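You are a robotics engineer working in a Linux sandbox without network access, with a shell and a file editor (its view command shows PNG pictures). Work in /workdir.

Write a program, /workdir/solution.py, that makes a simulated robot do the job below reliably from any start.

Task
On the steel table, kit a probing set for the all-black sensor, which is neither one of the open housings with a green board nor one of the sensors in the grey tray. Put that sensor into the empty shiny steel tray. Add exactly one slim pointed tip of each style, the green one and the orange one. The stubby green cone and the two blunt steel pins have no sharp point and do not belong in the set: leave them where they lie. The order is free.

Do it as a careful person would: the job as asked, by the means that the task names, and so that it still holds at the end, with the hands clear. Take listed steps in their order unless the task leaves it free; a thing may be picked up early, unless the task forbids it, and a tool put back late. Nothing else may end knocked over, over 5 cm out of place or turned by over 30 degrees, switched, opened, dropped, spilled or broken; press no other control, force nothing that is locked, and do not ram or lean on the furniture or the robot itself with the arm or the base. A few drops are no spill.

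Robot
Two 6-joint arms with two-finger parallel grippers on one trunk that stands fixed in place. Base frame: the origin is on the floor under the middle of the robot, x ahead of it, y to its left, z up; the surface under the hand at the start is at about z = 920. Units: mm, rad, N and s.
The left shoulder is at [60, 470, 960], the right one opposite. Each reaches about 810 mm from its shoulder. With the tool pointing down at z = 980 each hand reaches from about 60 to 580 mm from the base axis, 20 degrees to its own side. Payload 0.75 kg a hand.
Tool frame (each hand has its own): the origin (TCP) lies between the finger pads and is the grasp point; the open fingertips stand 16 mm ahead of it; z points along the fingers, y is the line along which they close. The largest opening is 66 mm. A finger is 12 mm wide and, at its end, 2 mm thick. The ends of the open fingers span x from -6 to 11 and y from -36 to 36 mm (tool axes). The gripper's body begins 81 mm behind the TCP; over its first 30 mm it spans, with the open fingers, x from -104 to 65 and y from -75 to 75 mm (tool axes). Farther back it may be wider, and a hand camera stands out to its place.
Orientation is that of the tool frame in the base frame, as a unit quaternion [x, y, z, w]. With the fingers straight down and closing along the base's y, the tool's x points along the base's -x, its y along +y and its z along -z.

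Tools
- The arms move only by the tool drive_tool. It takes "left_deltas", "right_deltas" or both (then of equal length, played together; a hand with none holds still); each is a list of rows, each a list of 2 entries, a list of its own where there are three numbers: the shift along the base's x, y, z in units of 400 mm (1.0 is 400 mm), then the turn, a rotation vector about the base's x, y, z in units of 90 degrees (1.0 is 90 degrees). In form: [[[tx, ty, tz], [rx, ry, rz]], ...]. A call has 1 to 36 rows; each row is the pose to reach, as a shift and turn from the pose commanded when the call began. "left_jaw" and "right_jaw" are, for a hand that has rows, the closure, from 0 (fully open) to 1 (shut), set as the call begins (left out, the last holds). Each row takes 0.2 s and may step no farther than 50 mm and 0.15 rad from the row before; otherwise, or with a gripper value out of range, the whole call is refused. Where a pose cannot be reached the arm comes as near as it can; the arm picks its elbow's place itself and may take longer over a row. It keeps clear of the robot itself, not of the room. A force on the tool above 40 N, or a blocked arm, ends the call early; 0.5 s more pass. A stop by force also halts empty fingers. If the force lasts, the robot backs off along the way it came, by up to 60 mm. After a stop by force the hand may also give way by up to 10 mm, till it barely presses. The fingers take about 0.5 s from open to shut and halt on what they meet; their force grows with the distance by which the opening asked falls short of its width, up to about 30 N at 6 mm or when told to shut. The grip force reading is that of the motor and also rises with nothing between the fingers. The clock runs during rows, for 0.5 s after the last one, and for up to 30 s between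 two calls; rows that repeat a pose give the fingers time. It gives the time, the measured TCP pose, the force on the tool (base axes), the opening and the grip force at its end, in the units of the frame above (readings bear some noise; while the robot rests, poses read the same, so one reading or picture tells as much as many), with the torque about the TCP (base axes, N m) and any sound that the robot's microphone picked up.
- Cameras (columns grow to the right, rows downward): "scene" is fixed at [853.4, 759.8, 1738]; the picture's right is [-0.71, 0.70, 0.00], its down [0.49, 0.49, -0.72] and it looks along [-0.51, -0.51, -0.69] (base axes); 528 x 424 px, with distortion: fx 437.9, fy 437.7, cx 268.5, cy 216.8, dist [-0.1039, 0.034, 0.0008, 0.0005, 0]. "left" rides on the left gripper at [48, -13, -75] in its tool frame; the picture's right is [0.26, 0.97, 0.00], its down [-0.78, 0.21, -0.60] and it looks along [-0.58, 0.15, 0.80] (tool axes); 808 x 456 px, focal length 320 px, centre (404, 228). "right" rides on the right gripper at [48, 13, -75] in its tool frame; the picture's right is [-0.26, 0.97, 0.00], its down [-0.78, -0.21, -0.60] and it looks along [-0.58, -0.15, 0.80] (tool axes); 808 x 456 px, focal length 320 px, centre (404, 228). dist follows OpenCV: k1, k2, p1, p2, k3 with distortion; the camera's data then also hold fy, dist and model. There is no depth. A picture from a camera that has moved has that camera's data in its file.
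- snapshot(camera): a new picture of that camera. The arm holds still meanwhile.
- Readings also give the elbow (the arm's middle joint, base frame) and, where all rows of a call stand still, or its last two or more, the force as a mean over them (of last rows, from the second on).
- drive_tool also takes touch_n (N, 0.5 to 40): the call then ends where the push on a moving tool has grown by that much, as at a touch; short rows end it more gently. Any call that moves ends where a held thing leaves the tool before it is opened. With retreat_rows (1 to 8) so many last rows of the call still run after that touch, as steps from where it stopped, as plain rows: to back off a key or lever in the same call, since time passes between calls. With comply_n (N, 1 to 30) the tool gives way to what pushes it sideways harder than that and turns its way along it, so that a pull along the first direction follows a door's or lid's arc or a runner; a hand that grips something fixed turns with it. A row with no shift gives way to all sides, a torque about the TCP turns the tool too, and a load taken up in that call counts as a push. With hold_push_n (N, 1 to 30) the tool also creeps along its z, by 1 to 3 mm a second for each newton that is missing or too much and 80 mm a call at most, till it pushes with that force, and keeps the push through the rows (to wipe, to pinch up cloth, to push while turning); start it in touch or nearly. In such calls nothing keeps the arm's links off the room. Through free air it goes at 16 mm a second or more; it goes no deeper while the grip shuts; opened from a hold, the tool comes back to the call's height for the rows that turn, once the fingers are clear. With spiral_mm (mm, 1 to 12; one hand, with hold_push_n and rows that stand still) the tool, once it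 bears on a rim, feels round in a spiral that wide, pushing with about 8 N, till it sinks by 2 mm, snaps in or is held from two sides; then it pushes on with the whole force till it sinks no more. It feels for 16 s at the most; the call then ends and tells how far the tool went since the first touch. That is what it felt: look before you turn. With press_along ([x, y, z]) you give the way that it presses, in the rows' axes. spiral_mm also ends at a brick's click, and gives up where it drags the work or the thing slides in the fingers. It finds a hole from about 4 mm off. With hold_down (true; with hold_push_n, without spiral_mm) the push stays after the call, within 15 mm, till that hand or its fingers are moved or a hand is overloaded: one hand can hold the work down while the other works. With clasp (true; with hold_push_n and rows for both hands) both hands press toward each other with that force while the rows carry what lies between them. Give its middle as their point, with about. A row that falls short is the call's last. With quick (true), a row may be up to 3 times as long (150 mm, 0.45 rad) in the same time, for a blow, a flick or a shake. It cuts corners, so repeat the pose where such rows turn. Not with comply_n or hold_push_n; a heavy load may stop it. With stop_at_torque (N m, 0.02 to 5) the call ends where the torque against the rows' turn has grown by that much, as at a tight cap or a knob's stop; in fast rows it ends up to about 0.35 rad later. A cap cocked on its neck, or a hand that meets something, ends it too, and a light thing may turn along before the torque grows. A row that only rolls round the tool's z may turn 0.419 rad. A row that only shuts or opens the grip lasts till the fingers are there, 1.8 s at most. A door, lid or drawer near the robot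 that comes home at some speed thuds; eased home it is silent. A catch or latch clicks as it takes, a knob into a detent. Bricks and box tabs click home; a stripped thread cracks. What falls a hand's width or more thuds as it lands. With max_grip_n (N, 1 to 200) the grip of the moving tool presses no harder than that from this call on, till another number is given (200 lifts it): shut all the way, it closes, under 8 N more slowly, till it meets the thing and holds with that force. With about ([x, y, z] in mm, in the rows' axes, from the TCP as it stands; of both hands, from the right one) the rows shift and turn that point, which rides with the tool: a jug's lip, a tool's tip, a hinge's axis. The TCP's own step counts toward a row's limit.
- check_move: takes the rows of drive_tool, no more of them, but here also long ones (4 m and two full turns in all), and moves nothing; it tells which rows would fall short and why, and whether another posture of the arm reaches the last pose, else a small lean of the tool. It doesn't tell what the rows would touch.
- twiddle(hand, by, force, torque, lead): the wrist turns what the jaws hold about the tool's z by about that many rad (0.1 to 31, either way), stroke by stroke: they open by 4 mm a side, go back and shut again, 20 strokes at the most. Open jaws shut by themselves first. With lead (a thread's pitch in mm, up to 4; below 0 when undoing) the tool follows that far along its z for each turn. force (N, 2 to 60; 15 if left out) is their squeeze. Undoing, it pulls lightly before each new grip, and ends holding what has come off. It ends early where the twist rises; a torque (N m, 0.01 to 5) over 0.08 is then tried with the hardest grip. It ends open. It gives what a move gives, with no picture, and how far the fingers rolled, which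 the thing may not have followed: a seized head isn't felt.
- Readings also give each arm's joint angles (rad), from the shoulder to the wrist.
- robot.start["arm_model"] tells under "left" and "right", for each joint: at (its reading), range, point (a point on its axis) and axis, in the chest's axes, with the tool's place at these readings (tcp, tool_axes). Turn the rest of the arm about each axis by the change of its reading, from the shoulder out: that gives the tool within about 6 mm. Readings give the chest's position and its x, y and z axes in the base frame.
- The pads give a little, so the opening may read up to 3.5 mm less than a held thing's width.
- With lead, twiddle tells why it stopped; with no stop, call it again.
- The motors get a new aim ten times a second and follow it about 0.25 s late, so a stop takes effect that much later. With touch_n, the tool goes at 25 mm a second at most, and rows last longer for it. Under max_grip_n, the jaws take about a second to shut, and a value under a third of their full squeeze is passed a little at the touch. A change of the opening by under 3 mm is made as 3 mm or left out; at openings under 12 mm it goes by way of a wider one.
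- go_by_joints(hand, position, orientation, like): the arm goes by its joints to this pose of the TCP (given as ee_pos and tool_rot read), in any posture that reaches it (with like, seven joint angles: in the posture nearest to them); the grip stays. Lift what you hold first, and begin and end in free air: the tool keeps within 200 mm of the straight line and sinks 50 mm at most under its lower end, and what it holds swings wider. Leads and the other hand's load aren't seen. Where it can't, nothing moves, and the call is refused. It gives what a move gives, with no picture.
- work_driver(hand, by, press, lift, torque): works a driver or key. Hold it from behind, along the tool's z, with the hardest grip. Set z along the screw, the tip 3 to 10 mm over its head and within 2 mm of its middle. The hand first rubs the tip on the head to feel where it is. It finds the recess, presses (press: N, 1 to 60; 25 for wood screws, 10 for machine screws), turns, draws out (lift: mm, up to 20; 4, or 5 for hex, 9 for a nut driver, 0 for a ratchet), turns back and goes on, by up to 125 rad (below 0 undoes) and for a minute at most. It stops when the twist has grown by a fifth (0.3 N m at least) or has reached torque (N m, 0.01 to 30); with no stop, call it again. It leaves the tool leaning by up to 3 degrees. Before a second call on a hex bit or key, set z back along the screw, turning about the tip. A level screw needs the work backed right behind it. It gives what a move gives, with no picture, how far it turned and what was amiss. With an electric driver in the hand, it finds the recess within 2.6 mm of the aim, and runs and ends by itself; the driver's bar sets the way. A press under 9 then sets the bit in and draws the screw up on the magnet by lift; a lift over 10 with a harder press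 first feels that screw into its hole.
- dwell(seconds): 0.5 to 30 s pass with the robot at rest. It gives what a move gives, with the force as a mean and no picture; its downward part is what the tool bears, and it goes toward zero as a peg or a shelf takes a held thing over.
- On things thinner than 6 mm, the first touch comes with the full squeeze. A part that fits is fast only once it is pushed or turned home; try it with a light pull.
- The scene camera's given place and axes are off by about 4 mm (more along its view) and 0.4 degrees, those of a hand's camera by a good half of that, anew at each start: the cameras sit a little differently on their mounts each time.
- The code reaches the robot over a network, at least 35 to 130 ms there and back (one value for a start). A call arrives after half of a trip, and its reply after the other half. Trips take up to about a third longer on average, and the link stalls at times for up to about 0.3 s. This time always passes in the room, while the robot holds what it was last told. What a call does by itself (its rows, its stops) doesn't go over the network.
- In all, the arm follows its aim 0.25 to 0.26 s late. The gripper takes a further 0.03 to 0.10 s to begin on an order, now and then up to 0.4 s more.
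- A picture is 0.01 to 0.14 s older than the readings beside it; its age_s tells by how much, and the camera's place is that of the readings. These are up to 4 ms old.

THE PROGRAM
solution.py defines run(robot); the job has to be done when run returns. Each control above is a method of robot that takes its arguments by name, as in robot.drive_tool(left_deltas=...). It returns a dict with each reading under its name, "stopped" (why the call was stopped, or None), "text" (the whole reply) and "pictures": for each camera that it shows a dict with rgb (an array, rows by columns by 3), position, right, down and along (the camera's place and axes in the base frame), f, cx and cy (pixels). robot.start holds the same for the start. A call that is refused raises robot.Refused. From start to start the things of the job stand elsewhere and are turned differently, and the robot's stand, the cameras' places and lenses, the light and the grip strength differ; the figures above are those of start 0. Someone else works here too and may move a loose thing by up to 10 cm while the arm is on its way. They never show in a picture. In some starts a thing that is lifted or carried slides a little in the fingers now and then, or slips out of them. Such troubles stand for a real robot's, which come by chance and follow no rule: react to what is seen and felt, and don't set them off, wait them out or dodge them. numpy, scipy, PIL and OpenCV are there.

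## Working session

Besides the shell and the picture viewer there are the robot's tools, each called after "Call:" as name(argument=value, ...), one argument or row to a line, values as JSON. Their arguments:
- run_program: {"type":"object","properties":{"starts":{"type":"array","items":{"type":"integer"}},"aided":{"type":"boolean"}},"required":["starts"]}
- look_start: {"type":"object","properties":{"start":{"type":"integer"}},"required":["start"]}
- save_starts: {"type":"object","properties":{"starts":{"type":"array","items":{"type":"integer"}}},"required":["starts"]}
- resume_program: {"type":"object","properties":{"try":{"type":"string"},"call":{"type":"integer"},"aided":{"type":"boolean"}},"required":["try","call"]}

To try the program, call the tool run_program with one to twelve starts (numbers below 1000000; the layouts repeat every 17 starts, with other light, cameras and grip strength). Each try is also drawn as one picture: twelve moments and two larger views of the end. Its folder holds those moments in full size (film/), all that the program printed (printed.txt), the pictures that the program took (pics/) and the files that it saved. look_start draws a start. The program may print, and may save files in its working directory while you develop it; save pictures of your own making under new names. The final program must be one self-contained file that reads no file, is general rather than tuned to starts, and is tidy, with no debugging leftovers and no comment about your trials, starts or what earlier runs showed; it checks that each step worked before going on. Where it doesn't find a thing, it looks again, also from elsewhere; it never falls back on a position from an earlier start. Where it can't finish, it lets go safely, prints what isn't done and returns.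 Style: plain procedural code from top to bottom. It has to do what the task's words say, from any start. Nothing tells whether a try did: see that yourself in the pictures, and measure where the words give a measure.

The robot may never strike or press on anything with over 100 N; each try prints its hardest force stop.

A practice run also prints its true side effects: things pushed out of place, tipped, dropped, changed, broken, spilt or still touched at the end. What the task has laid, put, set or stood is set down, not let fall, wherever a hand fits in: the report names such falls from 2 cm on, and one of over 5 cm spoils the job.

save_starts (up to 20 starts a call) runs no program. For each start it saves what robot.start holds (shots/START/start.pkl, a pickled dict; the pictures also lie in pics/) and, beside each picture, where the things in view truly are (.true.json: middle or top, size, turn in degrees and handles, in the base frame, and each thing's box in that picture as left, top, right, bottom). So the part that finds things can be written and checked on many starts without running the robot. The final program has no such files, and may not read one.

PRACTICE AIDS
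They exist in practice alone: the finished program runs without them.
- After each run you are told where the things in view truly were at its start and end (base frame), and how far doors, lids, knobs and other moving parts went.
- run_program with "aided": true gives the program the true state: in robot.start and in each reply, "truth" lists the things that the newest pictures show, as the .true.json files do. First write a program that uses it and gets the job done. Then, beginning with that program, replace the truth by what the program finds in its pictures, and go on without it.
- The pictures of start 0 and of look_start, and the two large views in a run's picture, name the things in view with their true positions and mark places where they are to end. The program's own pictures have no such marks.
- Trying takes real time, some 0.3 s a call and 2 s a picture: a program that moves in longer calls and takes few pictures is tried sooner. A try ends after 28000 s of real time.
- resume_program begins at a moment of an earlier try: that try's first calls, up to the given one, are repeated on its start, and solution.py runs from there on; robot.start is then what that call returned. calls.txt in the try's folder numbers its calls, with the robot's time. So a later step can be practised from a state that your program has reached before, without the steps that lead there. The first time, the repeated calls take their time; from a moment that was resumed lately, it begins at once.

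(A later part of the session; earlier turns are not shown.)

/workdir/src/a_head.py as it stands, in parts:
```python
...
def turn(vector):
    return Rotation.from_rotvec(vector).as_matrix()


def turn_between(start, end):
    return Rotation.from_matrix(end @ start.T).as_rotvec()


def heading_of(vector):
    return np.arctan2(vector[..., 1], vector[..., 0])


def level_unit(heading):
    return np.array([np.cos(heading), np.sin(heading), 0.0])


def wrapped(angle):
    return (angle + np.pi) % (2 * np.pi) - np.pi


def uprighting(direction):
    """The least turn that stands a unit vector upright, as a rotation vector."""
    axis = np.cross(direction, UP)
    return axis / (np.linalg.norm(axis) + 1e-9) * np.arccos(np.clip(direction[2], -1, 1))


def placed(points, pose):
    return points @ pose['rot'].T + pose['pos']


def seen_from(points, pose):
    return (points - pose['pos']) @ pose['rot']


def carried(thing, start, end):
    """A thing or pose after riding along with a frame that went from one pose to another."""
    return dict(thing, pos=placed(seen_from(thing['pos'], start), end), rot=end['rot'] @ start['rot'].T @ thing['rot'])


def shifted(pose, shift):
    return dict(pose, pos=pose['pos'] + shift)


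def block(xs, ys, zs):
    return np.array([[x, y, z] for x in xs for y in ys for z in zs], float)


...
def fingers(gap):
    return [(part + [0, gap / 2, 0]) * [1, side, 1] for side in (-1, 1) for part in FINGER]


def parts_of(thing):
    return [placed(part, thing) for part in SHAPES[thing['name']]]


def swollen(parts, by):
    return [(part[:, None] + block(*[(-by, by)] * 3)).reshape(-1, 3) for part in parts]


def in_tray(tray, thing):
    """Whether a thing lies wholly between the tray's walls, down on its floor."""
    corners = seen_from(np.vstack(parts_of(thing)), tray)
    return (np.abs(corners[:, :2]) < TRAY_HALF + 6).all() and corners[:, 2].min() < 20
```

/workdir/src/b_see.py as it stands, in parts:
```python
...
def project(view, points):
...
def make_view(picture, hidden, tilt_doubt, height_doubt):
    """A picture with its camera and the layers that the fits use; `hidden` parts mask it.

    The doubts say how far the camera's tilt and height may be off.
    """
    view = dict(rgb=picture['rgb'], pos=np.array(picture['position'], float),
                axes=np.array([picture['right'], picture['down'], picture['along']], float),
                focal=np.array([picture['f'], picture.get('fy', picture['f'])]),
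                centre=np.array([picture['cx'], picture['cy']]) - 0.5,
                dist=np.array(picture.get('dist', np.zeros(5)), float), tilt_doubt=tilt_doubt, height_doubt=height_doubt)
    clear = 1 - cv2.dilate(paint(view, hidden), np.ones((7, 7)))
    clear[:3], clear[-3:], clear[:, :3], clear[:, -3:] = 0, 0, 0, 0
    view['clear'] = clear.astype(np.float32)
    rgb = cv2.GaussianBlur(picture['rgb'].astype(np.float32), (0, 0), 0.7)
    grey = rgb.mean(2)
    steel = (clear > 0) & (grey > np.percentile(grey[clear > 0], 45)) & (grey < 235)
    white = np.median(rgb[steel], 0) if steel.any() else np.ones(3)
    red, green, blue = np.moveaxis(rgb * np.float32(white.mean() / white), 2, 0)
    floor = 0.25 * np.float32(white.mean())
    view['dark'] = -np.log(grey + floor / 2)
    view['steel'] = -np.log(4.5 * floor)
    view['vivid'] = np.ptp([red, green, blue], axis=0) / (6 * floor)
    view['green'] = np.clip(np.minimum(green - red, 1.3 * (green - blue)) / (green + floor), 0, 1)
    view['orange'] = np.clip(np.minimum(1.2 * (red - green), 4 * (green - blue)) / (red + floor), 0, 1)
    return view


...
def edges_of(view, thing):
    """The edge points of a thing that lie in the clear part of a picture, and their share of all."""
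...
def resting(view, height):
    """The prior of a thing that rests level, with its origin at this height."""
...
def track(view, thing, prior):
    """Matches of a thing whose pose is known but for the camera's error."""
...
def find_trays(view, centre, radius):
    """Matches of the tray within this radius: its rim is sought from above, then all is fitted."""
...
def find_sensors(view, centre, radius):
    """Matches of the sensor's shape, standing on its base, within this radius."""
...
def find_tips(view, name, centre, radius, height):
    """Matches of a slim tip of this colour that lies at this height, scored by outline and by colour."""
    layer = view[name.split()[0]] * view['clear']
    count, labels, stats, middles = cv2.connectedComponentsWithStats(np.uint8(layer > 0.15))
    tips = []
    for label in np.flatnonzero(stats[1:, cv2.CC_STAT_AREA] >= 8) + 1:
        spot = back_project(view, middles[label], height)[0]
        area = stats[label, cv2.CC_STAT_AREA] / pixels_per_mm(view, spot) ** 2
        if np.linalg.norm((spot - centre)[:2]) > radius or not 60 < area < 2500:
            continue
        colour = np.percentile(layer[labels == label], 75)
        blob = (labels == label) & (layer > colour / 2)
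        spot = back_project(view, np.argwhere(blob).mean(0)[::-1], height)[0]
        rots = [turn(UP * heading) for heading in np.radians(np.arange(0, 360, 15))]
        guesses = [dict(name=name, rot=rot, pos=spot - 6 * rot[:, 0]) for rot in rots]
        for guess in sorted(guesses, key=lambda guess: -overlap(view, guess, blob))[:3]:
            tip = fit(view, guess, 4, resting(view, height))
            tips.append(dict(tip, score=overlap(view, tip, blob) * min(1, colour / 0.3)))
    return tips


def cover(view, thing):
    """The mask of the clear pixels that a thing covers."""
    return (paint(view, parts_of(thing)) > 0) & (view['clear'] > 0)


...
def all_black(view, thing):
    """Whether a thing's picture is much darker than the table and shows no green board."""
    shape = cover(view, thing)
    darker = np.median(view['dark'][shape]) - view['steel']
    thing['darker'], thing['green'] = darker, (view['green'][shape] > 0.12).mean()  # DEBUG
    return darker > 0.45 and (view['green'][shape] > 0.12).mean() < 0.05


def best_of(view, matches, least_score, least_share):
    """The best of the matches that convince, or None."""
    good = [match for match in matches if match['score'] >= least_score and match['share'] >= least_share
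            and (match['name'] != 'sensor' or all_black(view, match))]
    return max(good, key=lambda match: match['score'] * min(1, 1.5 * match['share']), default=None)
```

View /workdir/z.png

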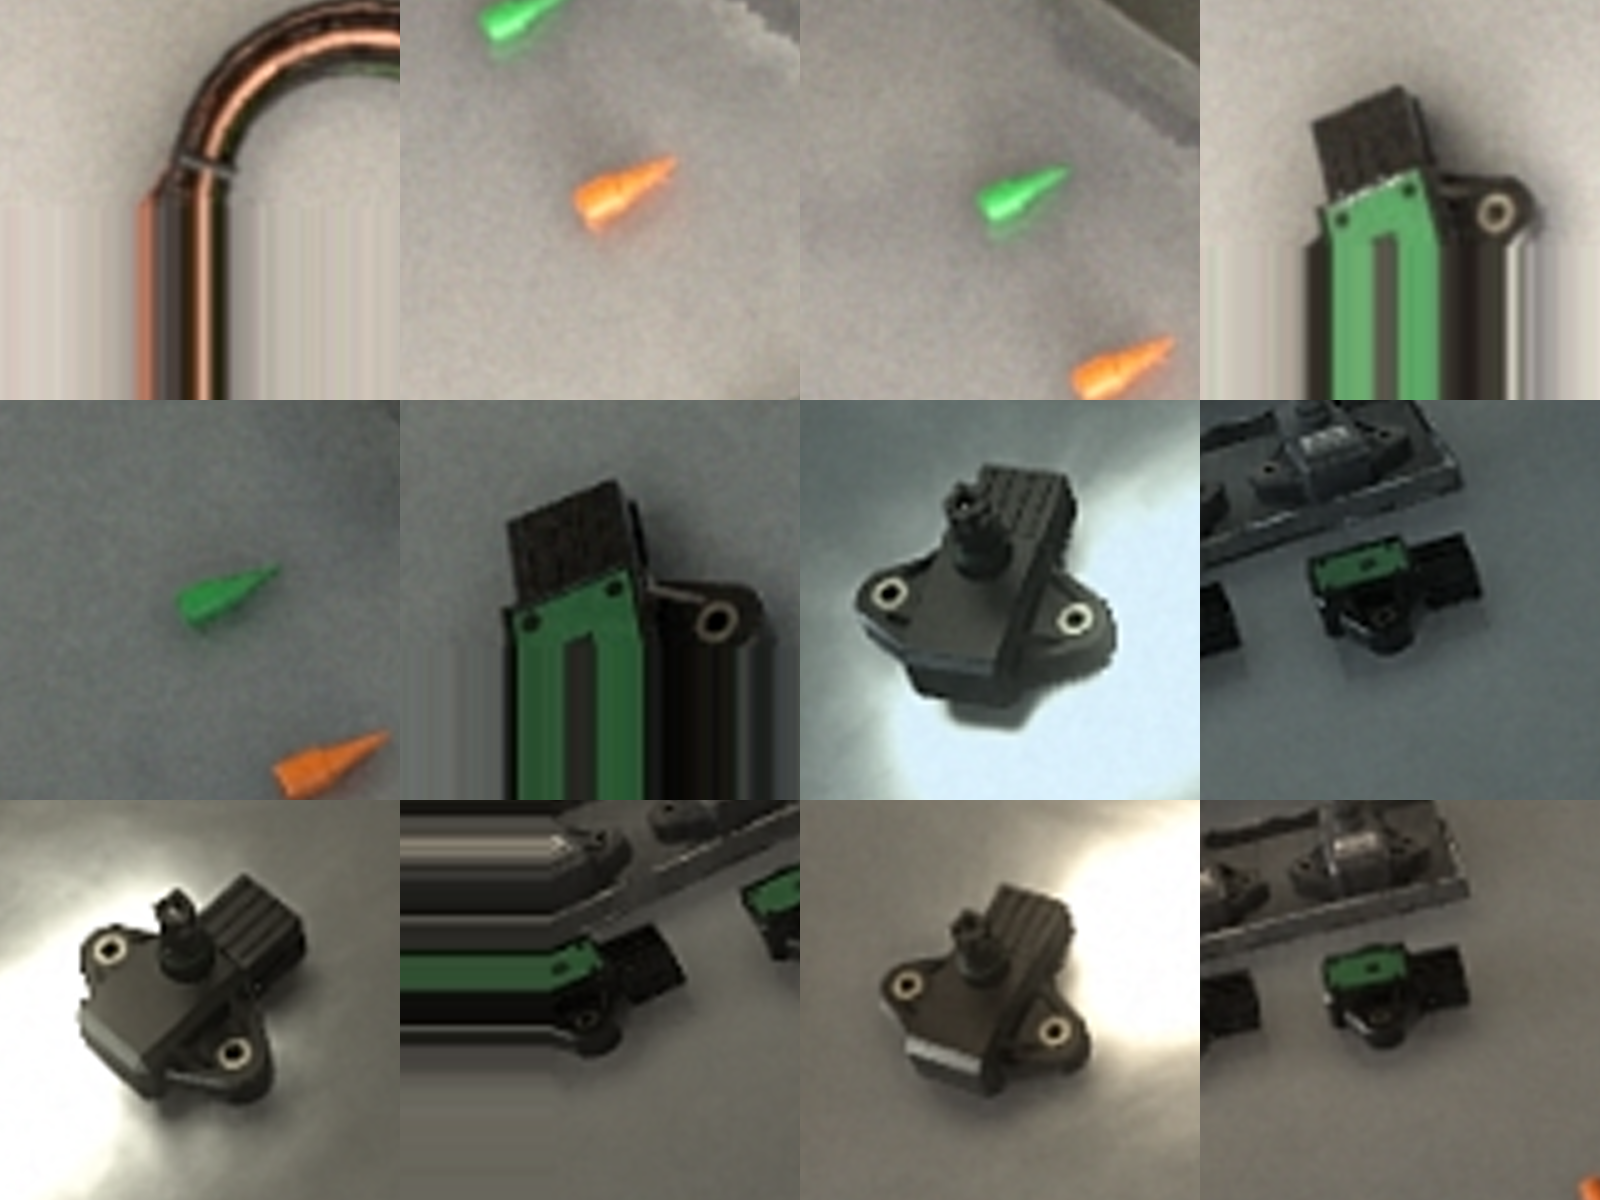

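```bash
cd /workdir && python - <<'EOF'
s=open('src/b_see.py').read()
s=s.replace("    view['steel'] = -np.log(4.5 * floor)\n","")
s=s.replace('''    """Whether a thing's picture is much darker than the table and shows no green board."""
    shape = cover(view, thing)
    darker = np.median(view['dark'][shape]) - view['steel']
''','''    """Whether a thing's picture is much darker than what lies round it and shows no green board."""
    shape = cover(view, thing)
    around = (cv2.dilate(np.uint8(shape), np.ones((15, 15))) > shape) & (view['clear'] > 0)
    darker = np.percentile(view['dark'][shape], 70) - np.percentile(view['dark'][around], 30)
''').replace("darker > 0.45","darker > 0.3")
s=s.replace('''    for label in np.flatnonzero(stats[1:, cv2.CC_STAT_AREA] >= 8) + 1:
''','''    whole = (stats[:, :2] > 3).all(1) & (stats[:, :2] + stats[:, 2:4] < np.subtract(layer.shape[::-1], 3)).all(1)
    for label in np.flatnonzero(whole & (stats[:, cv2.CC_STAT_AREA] >= 8)):
''').replace("count, labels, stats, middles =","_, labels, stats, middles =")
open('src/b_see.py','w').write(s)
EOF
cat > src/c_move.py <<'EOF'

# ---------------------------------------------------------------- the arms

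JOINTS = [0, 1, 3, 4, 5, 6]                 # the six real joints among the seven readings
REACH = 572.0                               # from shoulder to wrist; beyond it friction trips the force stop
HAND_LENGTH = 200.0
LAG = np.array([[-3, -47, -14, -2, -7, -4], [3, -6, 4, 2, 4, 4]]) / 1000    # aim minus angle, going down and up


def forward(arm, joints):
    """The tool's place, its axes and its Jacobian at these joint angles."""
    rot, shift, axes, points = np.eye(3), np.zeros(3), [], []
    for axis, point, step in zip(arm['axes'], arm['points'], turn(arm['axes'] * (joints - arm['zero'])[:, None])):
        axes.append(rot @ axis)
        points.append(rot @ point + shift)
        shift = shift + rot @ (point - step @ point)
        rot = rot @ step
    pos = rot @ arm['home']['pos'] + shift
    return pos, rot @ arm['home']['rot'], np.c_[np.cross(axes, pos - np.array(points)), axes].T


def inverse(arm, pos, rot, joints):
    """The joint angles near the given ones that bring the tool nearest to a pose."""
    weight = np.repeat([1.0, HAND_LENGTH], 3)
    for _ in range(40):
        at, facing, jacobian = forward(arm, joints)
        miss = weight * np.r_[pos - at, turn_between(facing, rot)]
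        if np.linalg.norm(miss) < 0.05:
            break
        jacobian = jacobian * weight[:, None]
        step = np.linalg.solve(jacobian.T @ jacobian + 25 * np.eye(6), jacobian.T @ miss)
        joints = np.clip(joints + step / max(1, np.abs(step).max() / 0.4), *arm['range'].T)
    return joints


def posture(arm, pos, rot):
    """The joint angles, elbow up, for a pose as the arm reads it."""
    bearing = heading_of(pos - HAND_LENGTH * rot[:, 2] - arm['shoulder'])
    return inverse(arm, pos, rot, np.array([bearing, 0.5, 1.2, 0, 1.3, wrapped(bearing - heading_of(rot[:, 1]) + np.pi / 2)]))


def make_arm(start, hand):
    """An arm's state. 'shift' and 'twist' turn its readings into the pose that the cameras show."""
    model, chest = start['arm_model'][hand], np.array(start['chest position'])
    axes, points = np.array(model['axis'])[JOINTS], np.array(model['point'])[JOINTS] + chest
    home = dict(pos=np.array(model['tcp']) + chest, rot=Rotation.from_matrix(np.transpose(model['tool_axes'])).as_matrix())
    arm = dict(hand=hand, axes=axes / np.linalg.norm(axes, axis=1)[:, None], points=points, shoulder=points[1],
               zero=np.array(model['at'])[JOINTS], range=np.array(model['range'])[JOINTS], home=home, lag=LAG.copy(),
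               shift=np.zeros(3), twist=np.eye(3), aligned=False, parked=False, sure=True, holds=None)
    note(arm, start)
    arm['aim'] = arm['joints'] + sag(arm, arm['pos']).mean(0)
    return arm


def note(arm, reply):
    """Take over the readings of a reply."""
    hand = arm['hand']
    arm['pos'], arm['rot'] = np.array(reply[hand + '_ee_pos']), Rotation.from_quat(reply[hand + '_tool_rot']).as_matrix()
    arm['joints'] = inverse(arm, arm['pos'], arm['rot'], np.array(reply[hand + '_joint angles'])[JOINTS])
    arm['gap'] = reply[hand + '_finger_gap']


def leverage(arm, pos):
    return np.array([1, np.linalg.norm((pos - arm['shoulder'])[:2]) / 500, 1, 1, 1, 1])


def sag(arm, pos):
    """How far each joint stays behind its aim with the tool at this place, going down and going up."""
    return arm['lag'] * leverage(arm, pos)


def tool(arm):
    return dict(pos=arm['pos'] + arm['shift'], rot=arm['twist'] @ arm['rot'])


def attitude(heading, lean=0.0):
    """Fingers down, leaning toward a heading, with the camera behind them."""
    return turn(UP * heading) @ turn([0, -lean, 0]) @ np.diag([-1.0, 1.0, -1.0])


def bearing_of(arm, point):
    return heading_of(point - arm['shoulder'])


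def stretch(arm, pos, rot):
    """The distance from shoulder to wrist with the tool at one place or at many."""
    return np.linalg.norm(pos - arm['shift'] - HAND_LENGTH * rot[:, 2] @ arm['twist'] - arm['shoulder'], axis=-1)


def within_reach(arm, pose):
    """The pose, leaning outward and at last drawn in as far as the arm needs it."""
    outward = level_unit(bearing_of(arm, pose['pos']))
    pos, rot = pose['pos'], pose['rot']
    while stretch(arm, pos, rot) > REACH + 10 and np.linalg.norm(pos - pose['pos']) < 400:
        if rot[2, 2] < -0.6:
            rot = turn(0.02 * np.cross(outward, UP)) @ rot
        else:
            pos = pos - 3 * outward
    return dict(pos=pos, rot=rot)


def play(robot, arm, aims, **options):
    """Send the poses of a run of joint aims as rows; returns why it stopped, or None."""
    poses = [forward(arm, arm['aim'])[:2]]
    for aim in aims:
        (pos, rot), (end, facing) = poses[-1], forward(arm, aim)[:2]
        spin = turn_between(rot, facing)
        count = int(max(np.linalg.norm(end - pos) / 48, np.linalg.norm(spin) / 0.145)) + 1
        poses += [(pos + share * (end - pos), turn(share * spin) @ rot) for share in np.arange(1, count + 1) / count]
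    for first in range(0, len(poses) - 1, 20):
        pos, rot = poses[first]
        rows = [[((end - pos) / 400).tolist(), (turn_between(rot, facing) / (np.pi / 2)).tolist()]
                for end, facing in poses[first + 1:first + 21]]
        reply = robot.drive_tool(**{arm['hand'] + '_deltas': rows + rows[-1:]}, **options)
        note(arm, reply)
        if reply['stopped']:
            print('STOP', arm['hand'], reply['stopped'], '|', reply['text'][:600])  # DEBUG
            arm['aim'], arm['sure'] = arm['joints'] + sag(arm, arm['pos']).mean(0), False
            return reply['stopped']
    arm['aim'] = aims[-1]
    debug_reply(arm, reply)  # DEBUG
    return None


def drive(robot, arm, pose, step=35.0, touching=False):
    """Move the tool straight to a pose, aiming each joint ahead by its lag; returns whether nothing stopped it."""
    pos, rot = pose['pos'] - arm['shift'], arm['twist'].T @ pose['rot']
    start, end = arm['joints'], posture(arm, pos, rot)
    count = int(max(np.linalg.norm(pos - arm['pos']) / step, np.abs(end - start).max() / 0.11)) + 1
    joints, lag, run, aims = start, arm['aim'] - start, np.zeros(6), []
    for share in np.arange(1, count + 1) / count:
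        at = arm['pos'] + share * (pos - arm['pos'])
        change = inverse(arm, at, forward(arm, start + share * (end - start))[1], joints) - joints
        run = np.where(change * run > 0, run + change, change)
        down, up = sag(arm, at)
        missing = np.where(change > 0, up, down) - lag
        lag = lag + missing * np.minimum(np.abs(change) / 0.003, 1) * ((missing * change > 0) | (np.abs(run) > 0.03))
        joints = joints + change
        aims.append(joints + lag)
    arm['parked'] = False
    if play(robot, arm, aims):
        return False
    print('   move', arm['hand'][0], count, pose['pos'].round(), 'miss', (arm['pos'] - pos).round(1), np.degrees(turn_between(rot, arm['rot'])).round(1), 'stretch', stretch(arm, **{k: pose[k] for k in ('pos', 'rot')}).round(), 'gap', arm['gap'])  # DEBUG
    if not touching:
        seen = (arm['aim'] - arm['joints']) / leverage(arm, pos)
        for joint in np.flatnonzero((np.abs(run) > 0.015) & ((arm['joints'] - start) * np.sign(run) > 0.008)):
            side = int(run[joint] > 0)
            arm['lag'][side, joint] += 0.5 * (seen[joint] - arm['lag'][side, joint])
        arm['lag'] = np.clip(arm['lag'], LAG - 0.03, LAG + 0.03)
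    return True


def set_fingers(robot, arm, gap):
    play(robot, arm, [arm['aim']] * 3, **{arm['hand'] + '_jaw': float(np.clip(1 - gap / OPENING, 0, 1))})


def rise(robot, arm, height):
    """Lift the tool to at least this height."""
    pose = tool(arm)
    if pose['pos'][2] < height - 8:
        return drive(robot, arm, within_reach(arm, shifted(pose, UP * (height - pose['pos'][2]))), 20)
    return True


def travel(robot, arm, pose, height):
    """Go to a pose, keeping at or above this height on the way."""
    pose = within_reach(arm, pose)
    if np.linalg.norm((pose['pos'] - tool(arm)['pos'])[:2]) > 25:
        if not rise(robot, arm, height):
            return False
        if pose['pos'][2] < height - 8:
            if not drive(robot, arm, within_reach(arm, shifted(pose, UP * (height - pose['pos'][2])))):
                return False
    return drive(robot, arm, pose)


def park(robot, arm):
    """Take the hand up and to its own side, clear of the work and of the scene camera's view."""
    if not arm['parked']:
        rise(robot, arm, TABLE + 150)
        drive(robot, arm, dict(pos=arm['shoulder'] + [270, 0, 150], rot=attitude(0)), 45)
        arm['parked'] = True
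EOF
cat > src/d_plan.py <<'EOF'

# ---------------------------------------------------------------- choosing grasps and places

# Where each thing is pinched, in its own frame: the middle and the axis of a round part,
# the opening with which the fingers come, and the openings at which they hold it.
TIP_GRIP = dict(point=np.zeros(3), axis=0, opening=38.0, held=(10.5, 20.0))
GRIPS = {'sensor': dict(point=np.array([0, 0, 63.0]), axis=2, opening=44.0, held=(8.0, 23.0)),
         'green tip': TIP_GRIP, 'orange tip': TIP_GRIP}
SENSOR_LEAN = 0.58                          # lets the arm reach the sensor and the tray alike


def grip_point(thing):
    return placed(GRIPS[thing['name']]['point'], thing)


def faces_of(parts):
    return [np.unique(ConvexHull(part).equations.round(3), axis=0) for part in parts]


def clearance(faces, points):
    """About the least distance of the points from convex parts; below 0 where one is inside."""
    return min((points @ planes[:, :3].T + planes[:, 3]).max(1).min() for planes in faces)


def obstacles(things, but):
    """Points on the tray's walls and all through the other things."""
    corners = np.array([[1, 1], [-1, 1], [-1, -1], [1, -1], [1, 1]]) * TRAY_HALF
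    rim = np.vstack([np.linspace(a, b, 30) for a, b in zip(corners, corners[1:])])
    points = [placed(np.c_[rim, np.full(len(rim), z)], things['tray']) for z in (12, 32, TRAY_HEIGHT + BEAD)]
    for name in KIT:
        if name != but and things[name] is not None:
            for part in parts_of(things[name]):
                points += [part, (part + np.roll(part, len(part) // 2 + 1, 0)) / 2, (part + np.roll(part, 1, 0)) / 2]
    return np.vstack(points)


def strain(arm, pos, rot):
    """The cost of a stretched or cramped arm and of a wrist near the end of its roll."""
    length = stretch(arm, pos, rot)
    roll = np.abs(wrapped(bearing_of(arm, pos) - heading_of(rot[:, 1]) + np.pi / 2))
    return ((np.maximum(length - REACH + 12, 0) / 12) ** 2 + 100 * (length > REACH + 26) + 100 * (length < 200)
            + 0.3 * roll ** 2 + 100 * (roll > 2.6))


def crowding(room, wanted):
    """The cost of having less room than is wanted."""
    return 10 * np.maximum(1 - room / wanted, 0) ** 2 + 100 * (room < 1)


def cheapest(options, more_cost):
    """Of (cost, pose) options the one that is cheapest with a further cost added, or None if all are too dear."""
    best, least = None, 60.0
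    for cost, pose in sorted(options, key=lambda option: option[0])[:3000]:
        if cost >= least:
            break
        cost += more_cost(pose)
        if cost < least:
            best, least = dict(pose, cost=cost), cost
    return best


def plan_grasp(arm, things, name):
    """The tool's pose for pinching a thing, reached along the fingers; None if this arm has none."""
    thing, grip = things[name], GRIPS[name]
    axis, point = thing['rot'][:, grip['axis']], grip_point(thing)
    upright = axis[2] > 0.7
    options = []
    for lean in np.arange(0.02, 0.9, 0.08):
        for heading in np.radians(np.arange(0, 360, 10 if lean > 0.05 else 360)):
            along = attitude(heading, lean)[:, 2]
            across = np.cross(axis, along)
            across /= np.linalg.norm(across) + 1e-9
            for skew in (0,) if upright else (0, -0.15, 0.15, -0.3, 0.3, np.pi, np.pi - 0.2, np.pi + 0.2):
                closing = turn(along * skew) @ across * (1 if upright else -1)
                rot = np.c_[np.cross(closing, along), closing, along]
                pos = point - rot @ PAD
                cost = ((lean - SENSOR_LEAN * upright) / 0.25) ** 2 + (closing[2] / 0.08) ** 2 + (np.sin(skew) / 0.18) ** 2
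                options.append((cost + strain(arm, pos, rot), dict(pos=pos, rot=rot)))
    hand = faces_of(fingers(grip['opening']) + HAND_BODY)
    points = obstacles(things, name)

    def more_cost(pose):
        near = seen_from(points, pose)
        room = min(clearance(hand, near + [0, 0, back]) for back in (0, 20, 40, 60))
        return crowding(room, 14) + crowding(placed(np.vstack(HAND_BODY), pose)[:, 2].min() - TABLE, 35)
    return cheapest(options, more_cost)


def plan_place(arm, things, name, opening):
    """The tool's pose for setting the held thing on the tray's floor; None if this arm finds no room."""
    tray, shape = things['tray'], [placed(part, arm['holds']) for part in SHAPES[name]]
    corners = np.vstack(shape)
    spots = block(np.arange(-90, 91, 9), np.arange(-72, 73, 9), (0,))
    wanted, stiffness = (26, 0.04) if name == 'sensor' else (22, 0.15)
    options = []
    for tilt in (0, -0.08, 0.08, -0.16, 0.16, -0.28, 0.28):
        for heading in np.radians(np.arange(0, 360, 15)):
            rot = turn(UP * heading) @ arm['level'] @ turn([0, tilt, 0])
            reaches = corners @ rot.T @ tray['rot']
            room = np.minimum(TRAY_HALF - spots[:, :2] - reaches[:, :2].max(0),
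                              TRAY_HALF + spots[:, :2] + reaches[:, :2].min(0)).min(1)
            places = placed(spots, tray) + UP * (TRAY_FLOOR - reaches[:, 2].min())
            costs = (crowding(room, wanted) + strain(arm, places, rot) + (tilt / stiffness) ** 2
                     + 0.02 * np.linalg.norm(places - arm['shoulder'], axis=1) - 8)
            options += [(cost, dict(pos=pos, rot=rot)) for cost, pos in zip(costs, places) if cost < 60]
    hand, load = faces_of(fingers(opening) + HAND_BODY), faces_of(shape)
    points = obstacles(things, name)

    def more_cost(pose):
        near = seen_from(points, pose)
        return crowding(clearance(hand, near), 18) + crowding(clearance(load, near), 20)
    return cheapest(options, more_cost)
EOF
```

```text
(no output)
```

```bash
cd /workdir && python - <<'EOF'
s=open('src/d_plan.py').read()
s=s.replace('''            for skew in (0,) if upright else (0, -0.15, 0.15, -0.3, 0.3, np.pi, np.pi - 0.2, np.pi + 0.2):
                closing = turn(along * skew) @ across * (1 if upright else -1)
''','''            for skew in [0] if upright else np.add.outer((0, np.pi), (0, -0.15, 0.15, -0.3, 0.3)).ravel():
                closing = turn(along * skew) @ across
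''')
s+='''

def hang(arm, rot):
    """How far the fingers, or what they hold, reach below the tool when it faces this way."""
    parts = fingers(arm['gap']) + (parts_of(arm['holds']) if arm['holds'] else [])
    return -(np.vstack(parts) @ rot[2]).min()


def safe_height(arm, things, pose):
    """The height at which the tool passes over all that lies on its way to a pose."""
    start, tops = tool(arm), [TABLE + 35]
    if things['tray'] is not None:
        points = obstacles(things, arm['holds'] and arm['holds']['name'])
        way = np.linspace(start['pos'], pose['pos'], 20)
        apart = np.linalg.norm(points[:, None, :2] - way[:, :2], axis=2).min(1)
        tops += list(points[apart < np.where(points[:, 2] > TABLE + 55, 60, 110), 2])
    return max(tops) + 26 + max(hang(arm, start['rot']), hang(arm, pose['rot']))


def travel(job, arm, pose):
    """Go to a pose over whatever is in the way; returns whether nothing stopped the arm."""
    robot, pose = job['robot'], within_reach(arm, pose)
    height = safe_height(arm, job['things'], pose)
    if not rise(robot, arm, height):
        return False
    above = within_reach(arm, shifted(pose, UP * (height - pose['pos'][2])))
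    return (pose['pos'][2] > height - 8 or drive(robot, arm, above)) and drive(robot, arm, pose)
'''
open('src/d_plan.py','w').write(s)
s=open('src/c_move.py').read()
a=s.index("def travel(");b=s.index("def park(")
s=s[:a]+s[b:]
open('src/c_move.py','w').write(s)
EOF
cat > src/e_look.py <<'EOF'

# ---------------------------------------------------------------- looking

MIDDLE = np.array([520.0, 0.0, TABLE])      # of the part of the table that the arms can reach
LOOK_HEIGHT = TABLE + 160


def scene_view(job, picture=None):
    """A view from the scene camera, with the arms masked."""
    hidden = []
    for arm in job['arms'].values():
        pose = tool(arm)
        hidden += [placed(part, pose) for part in swollen(fingers(arm['gap']), 6) + HAND_BODY]
    return make_view(picture or job['robot'].snapshot(camera='scene')['pictures']['scene'], hidden, 0.001, 0.5)


def hand_view(job, arm, hidden):
    """A view from a hand's camera, with the fingers, their load and the hidden parts masked."""
    picture = job['robot'].snapshot(camera=arm['hand'])['pictures'][arm['hand']]
    camera = dict(pos=np.array(picture['position']), rot=np.array([picture['right'], picture['down'], picture['along']]).T)
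    camera = carried(camera, arm, tool(arm))
    picture = dict(picture, position=camera['pos'], **dict(zip(('right', 'down', 'along'), camera['rot'].T)))
    own = swollen(fingers(arm['gap']), 2) + (swollen(parts_of(arm['holds']), 3) if arm['holds'] else [])
    doubts = (0.025, 6) if arm['aligned'] else (0.07, 10)
    return make_view(picture, [placed(part, tool(arm)) for part in own] + hidden, *doubts)


def look_pose(arm, point, back, height=LOOK_HEIGHT, swing=0.0):
    """A pose from which the hand's camera sees a point on the table."""
    heading = bearing_of(arm, point) + swing
    rot = attitude(heading)
    if arm['holds']:
        rot = turn(UP * (heading + np.pi / 2 - heading_of(arm['level'][:, 1]))) @ arm['level']
    return dict(pos=np.r_[point[:2], height] - back * level_unit(heading), rot=rot)


def walls_between(tray, eye, point):
    """The walls of the tray that may hide a point from the eye."""
    walls = []
    for axis in (0, 1):
        for side in (-1, 1):
            beyond = side * seen_from(np.array([eye, point]), tray)[:, axis] > TRAY_HALF[axis]
            if beyond[0] != beyond[1]:
                spans = [(-half - 2, half + 2) for half in TRAY_HALF]
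                spans[axis] = side * TRAY_HALF[axis] + np.array([-2, 2])
                walls.append(placed(block(*spans, (0, TRAY_HEIGHT + 3)), tray))
    return walls


def rest_height(things, name, point):
    """The height of a thing's origin when it rests at this point."""
    tray = things['tray']
    inside = name != 'tray' and tray is not None and (np.abs(seen_from(point, tray)[:2]) < TRAY_HALF).all()
    return TABLE + TRAY_FLOOR * inside + TIP_RADIUS * name.endswith('tip')


def learn_from(arm, thing, height, trust):
    """Correct an arm's tilt and height by a thing that rests level at this height; returns the thing, set right."""
    before = tool(arm)
    arm['twist'] = turn(trust * uprighting(thing['rot'][:, 2])) @ arm['twist']
    thing = carried(thing, before, tool(arm))
    arm['shift'] = arm['shift'] + UP * (height - thing['pos'][2])
    thing = shifted(thing, UP * (height - thing['pos'][2]))
    return dict(thing, rot=turn(uprighting(thing['rot'][:, 2])) @ thing['rot'])


def move_tray(things, tray):
    """Note where the tray is now, and with it all that lies in it."""
    old = things['tray']
    if old is not None:
        if tray['rot'][:, 0] @ old['rot'][:, 0] < 0:
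            tray = dict(tray, rot=turn(UP * np.pi) @ tray['rot'])
        for name in kitted(things):
            things[name] = carried(things[name], old, tray)
    things['tray'] = tray


def kitted(things):
    return [name for name in KIT if things['tray'] and things[name] and in_tray(things['tray'], things[name])]


def see_tray(job, arm):
    """Find the tray near its known place in the hand's camera; the first time, align the arm by it."""
    things = job['things']
    known = things['tray']
    view = hand_view(job, arm, swollen([part for name in kitted(things) for part in parts_of(things[name])], 3))
    matches = track(view, known, resting(view, TABLE))
    tray = best_of(view, matches, 0.55, 0.25)
    if tray is None:
        matches += find_trays(view, known['pos'], 130)
        tray = best_of(view, matches, 0.58, 0.4)
    debug_look(job, arm, view, known, tray, matches)  # DEBUG
    if tray is None:
        return False
    tray = learn_from(arm, tray, TABLE, min(tray['share'], 0.7) if arm['aligned'] else 1.0)
    swing = wrapped(2 * (heading_of(known['rot'][:, 0]) - heading_of(tray['rot'][:, 0]))) / 2
    hand = tool(arm)['pos']
    shift = known['pos'] - hand - turn(UP * swing) @ (tray['pos'] - hand)
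    if not arm['aligned'] and abs(swing) < 0.2 and np.linalg.norm(shift) < 45:
        arm['twist'], arm['shift'] = turn(UP * swing) @ arm['twist'], arm['shift'] + shift
    else:
        move_tray(things, tray)
    arm['aligned'] = True
    debug_arm(arm)  # DEBUG
    return True


def see_thing(job, arm, name):
    """Find the sensor or a tip near its known place in the hand's camera."""
    things = job['things']
    known = things[name]
    eye = placed(np.array([48.0, 0, -75]), tool(arm))
    view = hand_view(job, arm, walls_between(things['tray'], eye, known['pos']))
    height = rest_height(things, name, known['pos'])
    if name == 'sensor':
        matches = track(view, known, resting(view, height))
        thing = best_of(view, matches, 0.55, 0.35)
        if thing is None:
            matches += find_sensors(view, known['pos'], 130)
            thing = best_of(view, matches, 0.58, 0.55)
    else:
        matches = find_tips(view, name, known['pos'], 150, height)
        thing = best_of(view, matches, 0.74, 0.6)
    debug_look(job, arm, view, known, thing, matches)  # DEBUG
    if thing is not None:
        things[name] = learn_from(arm, thing, rest_height(things, name, thing['pos']), 0.5 * thing['share'] * (name == 'sensor'))
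        debug_arm(arm)  # DEBUG
    return thing is not None


def look_for(job, arm, name):
    """Look at the tray or a thing from up to three sides till it is seen."""
    for swing, height in ((0, LOOK_HEIGHT), (0.7, LOOK_HEIGHT + 30), (-0.7, LOOK_HEIGHT + 30)):
        travel(job, arm, look_pose(arm, job['things'][name]['pos'], 150 if name in ('tray', 'sensor') else 90, height, swing))
        if see_tray(job, arm) if name == 'tray' else see_thing(job, arm, name):
            return True
    return False


def find_missing(job, view, centre, radius):
    """Search a wide view for all that has no known place."""
    things = job['things']
    for name in [name for name in things if things[name] is None]:
        if name == 'tray':
            matches, least = find_trays(view, centre, min(radius, 330)), (0.47, 0.5)
        elif name == 'sensor':
            matches, least = find_sensors(view, centre, radius), (0.55, 0.7)
        else:
            matches, least = find_tips(view, name, centre, radius, TABLE + TIP_RADIUS), (0.45, 0.7)
        for match in matches:
            match['score'] -= 0.15 * sum(np.linalg.norm((match['pos'] - place)[:2]) < 40 for place in job['misled'][name])
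        match = best_of(view, matches, *least)
        debug_look(job, None, view, None, match, matches)  # DEBUG
        if match is not None:
            match = shifted(match, UP * (rest_height(things, name, match['pos']) - match['pos'][2]))
            things[name] = dict(match, rot=turn(uprighting(match['rot'][:, 2])) @ match['rot'])


def search(job):
    """Search for all that has no known place: with the scene camera, then across the table with each hand's."""
    robot, things = job['robot'], job['things']
    for arm in job['arms'].values():
        park(robot, arm)
    find_missing(job, scene_view(job), MIDDLE, 520)
    for arm in job['arms'].values():
        inward = -np.sign(arm['shoulder'][1])
        for heading in inward * np.array([0.35, 0.75, 1.1]):
            if None not in things.values():
                break
            drive(robot, arm, dict(pos=arm['shoulder'] + 330 * level_unit(heading) + UP * 170, rot=attitude(heading)))
            find_missing(job, hand_view(job, arm, []), np.r_[(arm['shoulder'] + 520 * level_unit(heading))[:2], TABLE], 220)
        park(robot, arm)
EOF
cat > src/f_task.py <<'EOF'

# ---------------------------------------------------------------- picking and placing

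STAND_OFF = 50.0                            # of the last look before the fingers go round a thing


def holding(arm):
    least, most = GRIPS[arm['holds']['name']]['held']
    return least <= arm['gap'] <= most


def close_in(job, arm, name):
    """Bring the open fingers round a thing, looking before each step; returns whether they are there."""
    robot, things = job['robot'], job['things']
    grasp = None
    for _ in range(6):
        grasp = grasp or plan_grasp(arm, things, name)
        if grasp is None:
            return False
        print('  grasp', grasp['pos'].round(), 'lean', np.degrees(np.arccos(-grasp['rot'][2, 2])).round(), 'cost', round(grasp['cost'], 1))  # DEBUG
        thing = things[name]
        start = shifted(grasp, -STAND_OFF * grasp['rot'][:, 2])
        near = np.linalg.norm(start['pos'] - tool(arm)['pos']) < STAND_OFF + 15
        if not (drive(robot, arm, start, 20) if near else travel(job, arm, start)):
            return False
        if not see_thing(job, arm, name):
            if not look_for(job, arm, name):
                return False
            grasp = None
            continue
        grasp, thing = carried(grasp, thing, things[name]), things[name]
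        off = seen_from(grasp['pos'], tool(arm)) - UP * STAND_OFF
        askew = np.linalg.norm(turn_between(tool(arm)['rot'], grasp['rot']))
        print('  off', off.round(1), round(askew, 2))  # DEBUG
        if np.linalg.norm(off) > 16 or askew > 0.25:
            grasp = None
            continue
        press = 1.5 * (name != 'sensor')
        if not drive(robot, arm, shifted(grasp, -UP * press), 12, touching=True):
            return False
        see_thing(job, arm, name)
        grasp = carried(grasp, thing, things[name])
        off = seen_from(grasp['pos'], tool(arm))
        print('  off at grasp', off.round(1))  # DEBUG
        if (np.abs(off) < [5, 9, 4.5]).all():
            return True
    return False


def pick(job, arm, name):
    """Pinch a thing and lift it; returns whether it is held."""
    robot, things = job['robot'], job['things']
    set_fingers(robot, arm, GRIPS[name]['opening'])
    if not close_in(job, arm, name):
        return False
    set_fingers(robot, arm, 0)
    pose = tool(arm)
    thing = things[name]
    thing = shifted(thing, -pose['rot'][:, 1] * seen_from(grip_point(thing), pose)[1])
    arm['holds'] = dict(thing, pos=seen_from(thing['pos'], pose), rot=pose['rot'].T @ thing['rot'])
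    arm['level'], arm['source'] = pose['rot'], pose
    print('  gripped', name, arm['gap'])  # DEBUG
    return holding(arm) and rise(robot, arm, pose['pos'][2] + 45) and holding(arm)


def let_go(job, arm):
    """Open the fingers a little, note where the thing should now lie, and lift the hand off it."""
    robot, things, held, pose = job['robot'], job['things'], arm['holds'], tool(arm)
    name = held['name']
    pos, rot = placed(held['pos'], pose), pose['rot'] @ held['rot']
    things[name] = dict(name=name, pos=np.r_[pos[:2], rest_height(things, name, pos)], rot=turn(uprighting(rot[:, 2])) @ rot)
    set_fingers(robot, arm, RELEASE)
    arm['holds'] = None
    rise(robot, arm, max(pose['pos'][2] + 45, TABLE + 95))


def set_down(job, arm, pose):
    """Lower the held thing to a pose and on till what is under it bears the arm."""
    robot = job['robot']
    for deeper in (4, 9, 14):
        goal = shifted(pose, -UP * deeper)
        if not drive(robot, arm, goal, 12, touching=True) or tool(arm)['pos'][2] - goal['pos'][2] > 4:
            break
    print('  set down at', (tool(arm)['pos'] - pose['pos']).round(1), deeper, arm['gap'])  # DEBUG


def deliver(job, arm):
    """Carry the held thing over the tray and set it down in it; returns whether it got there."""
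    things, name = job['things'], arm['holds']['name']
    height = TABLE + TRAY_HEIGHT + 28 + hang(arm, arm['level'])
    for attempt, swing in enumerate((0, 0, 0.6, -0.6, 0)):
        arrived = travel(job, arm, look_pose(arm, things['tray']['pos'], 135, height + 15 * attempt, swing))
        if not holding(arm):
            return False
        if not arrived or not see_tray(job, arm):
            continue
        tray, place = things['tray'], plan_place(arm, things, name, RELEASE)
        if place is None:
            return False
        print('  place', seen_from(place['pos'], tray).round(), 'lean', np.degrees(np.arccos(-place['rot'][2, 2])).round(), 'cost', round(place['cost'], 1))  # DEBUG
        arrived = travel(job, arm, shifted(place, UP * (height - place['pos'][2])))
        if not holding(arm):
            return False
        if arrived and (see_tray(job, arm) or attempt > 0) and np.linalg.norm(things['tray']['pos'] - tray['pos']) < 18:
            set_down(job, arm, carried(place, tray, things['tray']))
            return True
    return False


def kit(job, name):
    """One attempt at getting a thing into the tray, with the arm that is nearer to it."""
    robot, things = job['robot'], job['things']
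    arm, other = sorted(job['arms'].values(), key=lambda arm: np.linalg.norm(things[name]['pos'] - arm['shoulder']))
    park(robot, other)
    for sought in [name] if arm['aligned'] else ['tray', name]:
        if not look_for(job, arm, sought):
            job['misled'][sought].append(things[sought]['pos'])
            things[sought] = None
            return
    if name in kitted(things):
        return
    if pick(job, arm, name) and not deliver(job, arm) and holding(arm):
        travel(job, arm, shifted(arm['source'], UP * 30))
        set_down(job, arm, arm['source'])
    if arm['holds']:
        let_go(job, arm)
    check_tray(job, arm)


def check_tray(job, arm):
    """See that the tray holds all that it should."""
    things = job['things']
    if not look_for(job, arm, 'tray'):
        things['tray'] = None
        return
    for name in kitted(things):
        if not see_thing(job, arm, name) and not look_for(job, arm, name):
            things[name] = None


def run(robot):
    things = dict.fromkeys(('tray',) + KIT)
    arms = {hand: make_arm(robot.start, hand) for hand in ('left', 'right')}
    job = dict(robot=robot, arms=arms, things=things, misled={name: [] for name in things})
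    debug_start(job)  # DEBUG
    find_missing(job, scene_view(job, robot.start['pictures']['scene']), MIDDLE, 520)
    tries = dict.fromkeys(KIT, 0)
    while True:
        left = [name for name in KIT if name not in kitted(things) and tries[name] < 5]
        if not left:
            break
        name = min(left, key=lambda name: tries[name] // 3)
        tries[name] += 1
        print('=== kit', name, tries[name])  # DEBUG
        if things['tray'] is None or things[name] is None:
            search(job)
        if things['tray'] is not None and things[name] is not None:
            kit(job, name)
    for arm in arms.values():
        park(robot, arm)
    missing = [name for name in KIT if name not in kitted(things)]
    debug_end(job, tries)  # DEBUG
    print('Not in the tray: ' + ', '.join(missing) if missing else 'The sensor and both tips lie in the tray.')
EOF
sed -i 's/^SENSOR_LEAN = .*/&\nRELEASE = 32.0                              # the opening that lets go/' src/d_plan.py
cat > src/z_debug.py <<'EOF'

# DEBUG HELPERS
DBG = dict(n=0, truth=None, log=[], clock=0)
np.set_printoptions(suppress=True, precision=2, linewidth=200)


def debug_start(job):
    DBG['truth'] = job['robot'].start.get('truth')
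    import time
    DBG['t0'] = time.process_time()


def debug_reply(arm, reply):
    DBG['clock'] = reply['clock']
    force = np.linalg.norm(reply[arm['hand'] + '_wrist_force'])
    DBG['force'] = max(DBG.get('force', 0), force)
    if 'sound' in reply['text'].lower() or 'thud' in reply['text'].lower():
        print('   SOUND', [l for l in reply['text'].split('\n') if 'sound' in l.lower() or 'thud' in l.lower()])


def debug_arm(arm):
    print('      twist', np.degrees(turn_between(np.eye(3), arm['twist'])).round(1), 'shift', arm['shift'].round(1))


def debug_look(job, arm, view, known, found, matches):
    import pickle
    DBG['n'] += 1
    best = sorted(matches, key=lambda m: -m['score'])[:3]
    name = (known or found or (matches[0] if matches else dict(name='?')))['name']
    text = f"  look {DBG['n']} t={DBG['clock']:.0f} {arm['hand'] if arm else 'wide'} {name}: "
    if found:
        text += f"{found['pos'].round(1)} yaw {np.degrees(heading_of(found['rot'][:, 0])):.0f} tilt {np.degrees(np.linalg.norm(uprighting(found['rot'][:, 2]))):.1f} score {found['score']:.2f} share {found['share']:.2f}"
        if known:
            text += f" moved {(found['pos'] - known['pos']).round(1)}"
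    else:
        text += 'NONE ' + ' '.join(f"{m['score']:.2f}/{m['share']:.2f}/{m.get('darker', 0):.2f}" for m in best)
    print(text)
    image = np.ascontiguousarray((view['rgb'][..., ::-1] * (0.6 + 0.4 * view['clear'][..., None])).astype(np.uint8))
    for thing, colour in ((known, (255, 200, 0)), (found or (best[0] if best else None), (0, 255, 0) if found else (0, 0, 255))):
        if thing:
            for u in project(view, edges_of(view, thing)[0]):
                cv2.circle(image, tuple(np.round(u).astype(int)), 1, colour, -1)
    cv2.putText(image, f"{DBG['n']} {name}", (8, 22), 0, 0.7, (0, 255, 255), 2)
    cv2.imwrite(f"look{DBG['n']:02d}.jpg", image)
    keep = {k: view[k] for k in ('pos', 'axes', 'focal', 'centre', 'dist', 'tilt_doubt', 'height_doubt')}
    DBG['log'].append(dict(n=DBG['n'], view=keep, png=cv2.imencode('.png', view['rgb'])[1], clear=np.packbits(view['clear'] > 0), known=known, found=found,
                           tool=arm and tool(arm), holds=arm and arm['holds'], gap=arm and arm['gap'], things=dict(job['things'])))
    pickle.dump(DBG['log'][-1], open(f"look{DBG['n']:02d}.pkl", 'wb'))


def debug_end(job, tries):
    import time
    tray = job['things']['tray']
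    print('END', list(tries.values()), 'looks', DBG['n'], 'clock', DBG['clock'], 'force', round(DBG.get('force', 0)), 'cpu', round(time.process_time() - DBG['t0']),
          [seen_from(job['things'][n]['pos'], tray)[:2].round().tolist() for n in KIT if tray and job['things'][n]])
EOF
cat > build.py <<'EOF'
import glob,sys
final='final' in sys.argv
out=[]
for f in sorted(glob.glob('/workdir/src/*.py')):
    if final and 'z_debug' in f: continue
    t=open(f).read()
    if final: t=''.join(l for l in t.splitlines(True) if '# DEBUG' not in l)
    out.append(t.strip('\n'))
open('/workdir/solution.py','w').write('\n\n\n'.join(out)+'\n')
EOF
python build.py && python -c "
import solution as S, pickle, time, numpy as np, json
st=pickle.load(open('shots/5/start.pkl','rb'))
import os; os.makedirs('/tmp/w',exist_ok=True); os.chdir('/tmp/w')
arms={h:S.make_arm(st,h) for h in ('left','right')}
things=dict.fromkeys(('tray',)+S.KIT)
job=dict(robot=None,arms=arms,things=things,misled={n:[] for n in things})
S.find_missing(job,S.scene_view(job,st['pictures']['scene']),S.MIDDLE,520)
for n,h in zip(S.KIT,('left','right','right')):
    t=time.time();arm=arms[h];g=S.plan_grasp(arm,things,n);print(n,g,time.time()-t,S.stretch(arm,g['pos'],g['rot']),S.posture(arm,g['pos'],g['rot']))
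    th=things[n];arm['holds']=dict(th,pos=S.seen_from(th['pos'],g),rot=g['rot'].T@th['rot']);arm['level']=g['rot']
    t=time.time();p=S.plan_place(arm,things,n,32);print(p,S.seen_from(p['pos'],things['tray']),time.time()-t,S.stretch(arm,p['pos'],p['rot']))
    things[n]=S.carried(th,g,p);arm['holds']=None
"

```

```text
  look 1 t=0 wide tray: [416.5 110.2 919.6] yaw 112 tilt 0.0 score 0.59 share 1.00
  look 2 t=0 wide sensor: [671.3 276.7 919.9] yaw 78 tilt 0.0 score 0.75 share 1.00
  look 3 t=0 wide green tip: [462.  -82.2 928. ] yaw 92 tilt 0.0 score 0.80 share 1.00
  look 4 t=0 wide orange tip: [562.1 -82.1 928.1] yaw 95 tilt 0.0 score 0.58 share 1.00
sensor {'pos': array([668.95, 277.56, 991.16]), 'rot': array([[-0.74,  0.34,  0.58],
       [ 0.27,  0.94, -0.21],
       [-0.61, -0.  , -0.79]]), 'cost': np.float64(0.10295652822077334)} 0.030826807022094727 549.9011795961093 [ 0.3   0.6   1.06  0.04  0.83 -0.07]
{'pos': array([394.9 , 140.37, 993.16]), 'rot': array([[-0.33,  0.91,  0.26],
       [ 0.72,  0.42, -0.56],
       [-0.61, -0.  , -0.79]]), 'cost': np.float64(1.4676835603163525)} [36.    9.   73.16] 0.040801286697387695 405.6204789162338
green tip {'pos': array([461.85, -80.65, 936.41]), 'rot': array([[ 0.04, -1.  ,  0.  ],
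       [-0.98, -0.04,  0.18],
       [-0.18, -0.01, -0.98]]), 'cost': np.float64(0.7869001778608087)} 0.17931461334228516 562.6937729162626 [ 0.72  0.69  0.96  0.14  1.38 -0.91]
{'pos': array([411.26,  50.06, 940.34]), 'rot': array([[-0.76, -0.53,  0.38],
       [-0.48,  0.85,  0.23],
       [-0.44, -0.01, -0.9 ]]), 'cost': np.float64(12.425836989979755)} [-54.    27.    20.34] 0.7088363170623779 570.9609771016394
orange tip {'pos': array([561.36, -83.91, 936.32]), 'rot': array([[ 0.01, -1.  ,  0.1 ],
       [-0.84,  0.05,  0.54],
       [-0.54, -0.08, -0.84]]), 'cost': np.float64(8.98876829706182)} 0.18431973457336426 575.1713407796766 [ 0.52  0.81  0.84  0.48  1.15 -1.15]Traceback (most recent call last):
  File "<string>", line 12, in <module>
    t=time.time();p=S.plan_place(arm,things,n,32);print(p,S.seen_from(p['pos'],things['tray']),time.time()-t,S.stretch(arm,p['pos'],p['rot']))
                                                                      ~^^^^^^^
TypeError: 'NoneType' object is not subscriptable
```

```bash
cd /workdir && python build.py && cat >> solution.py <<'EOF'


def run(robot):
    import pickle
    arms = {hand: make_arm(robot.start, hand) for hand in ('left', 'right')}
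    L, R = arms['left'], arms['right']
    log = []
    drive(robot, R, dict(pos=np.array([340., -90, 1090]), rot=attitude(0)))
    drive(robot, L, dict(pos=np.array([340., 170, 1120]), rot=attitude(-np.pi / 2, 0.95)))
    for h in (0, np.pi / 2, np.pi, -0.7):
        drive(robot, R, dict(pos=np.array([340., -90, 1090]), rot=attitude(h)))
        robot.snapshot(camera='left')
        log.append((tool(R), tool(L)))
    pickle.dump(log, open('log.pkl', 'wb'))
    park(robot, L)
    for r in (560, 575, 585, 592, 598, 603, 575):
        rot = attitude(1.0, 0.35)
        for z in (1060, 1020):
            dz = z + 200 * np.cos(.35) - 960
            p = R['shoulder'] + level_unit(1.0) * (np.sqrt(r * r - dz * dz) + 200 * np.sin(.35)) + UP * (z - 960)
            DBG['force'] = 0
            drive(robot, R, dict(pos=p, rot=rot), 12)
            print(r, z, DBG['force'])
EOF
```

```text
(no output)
```

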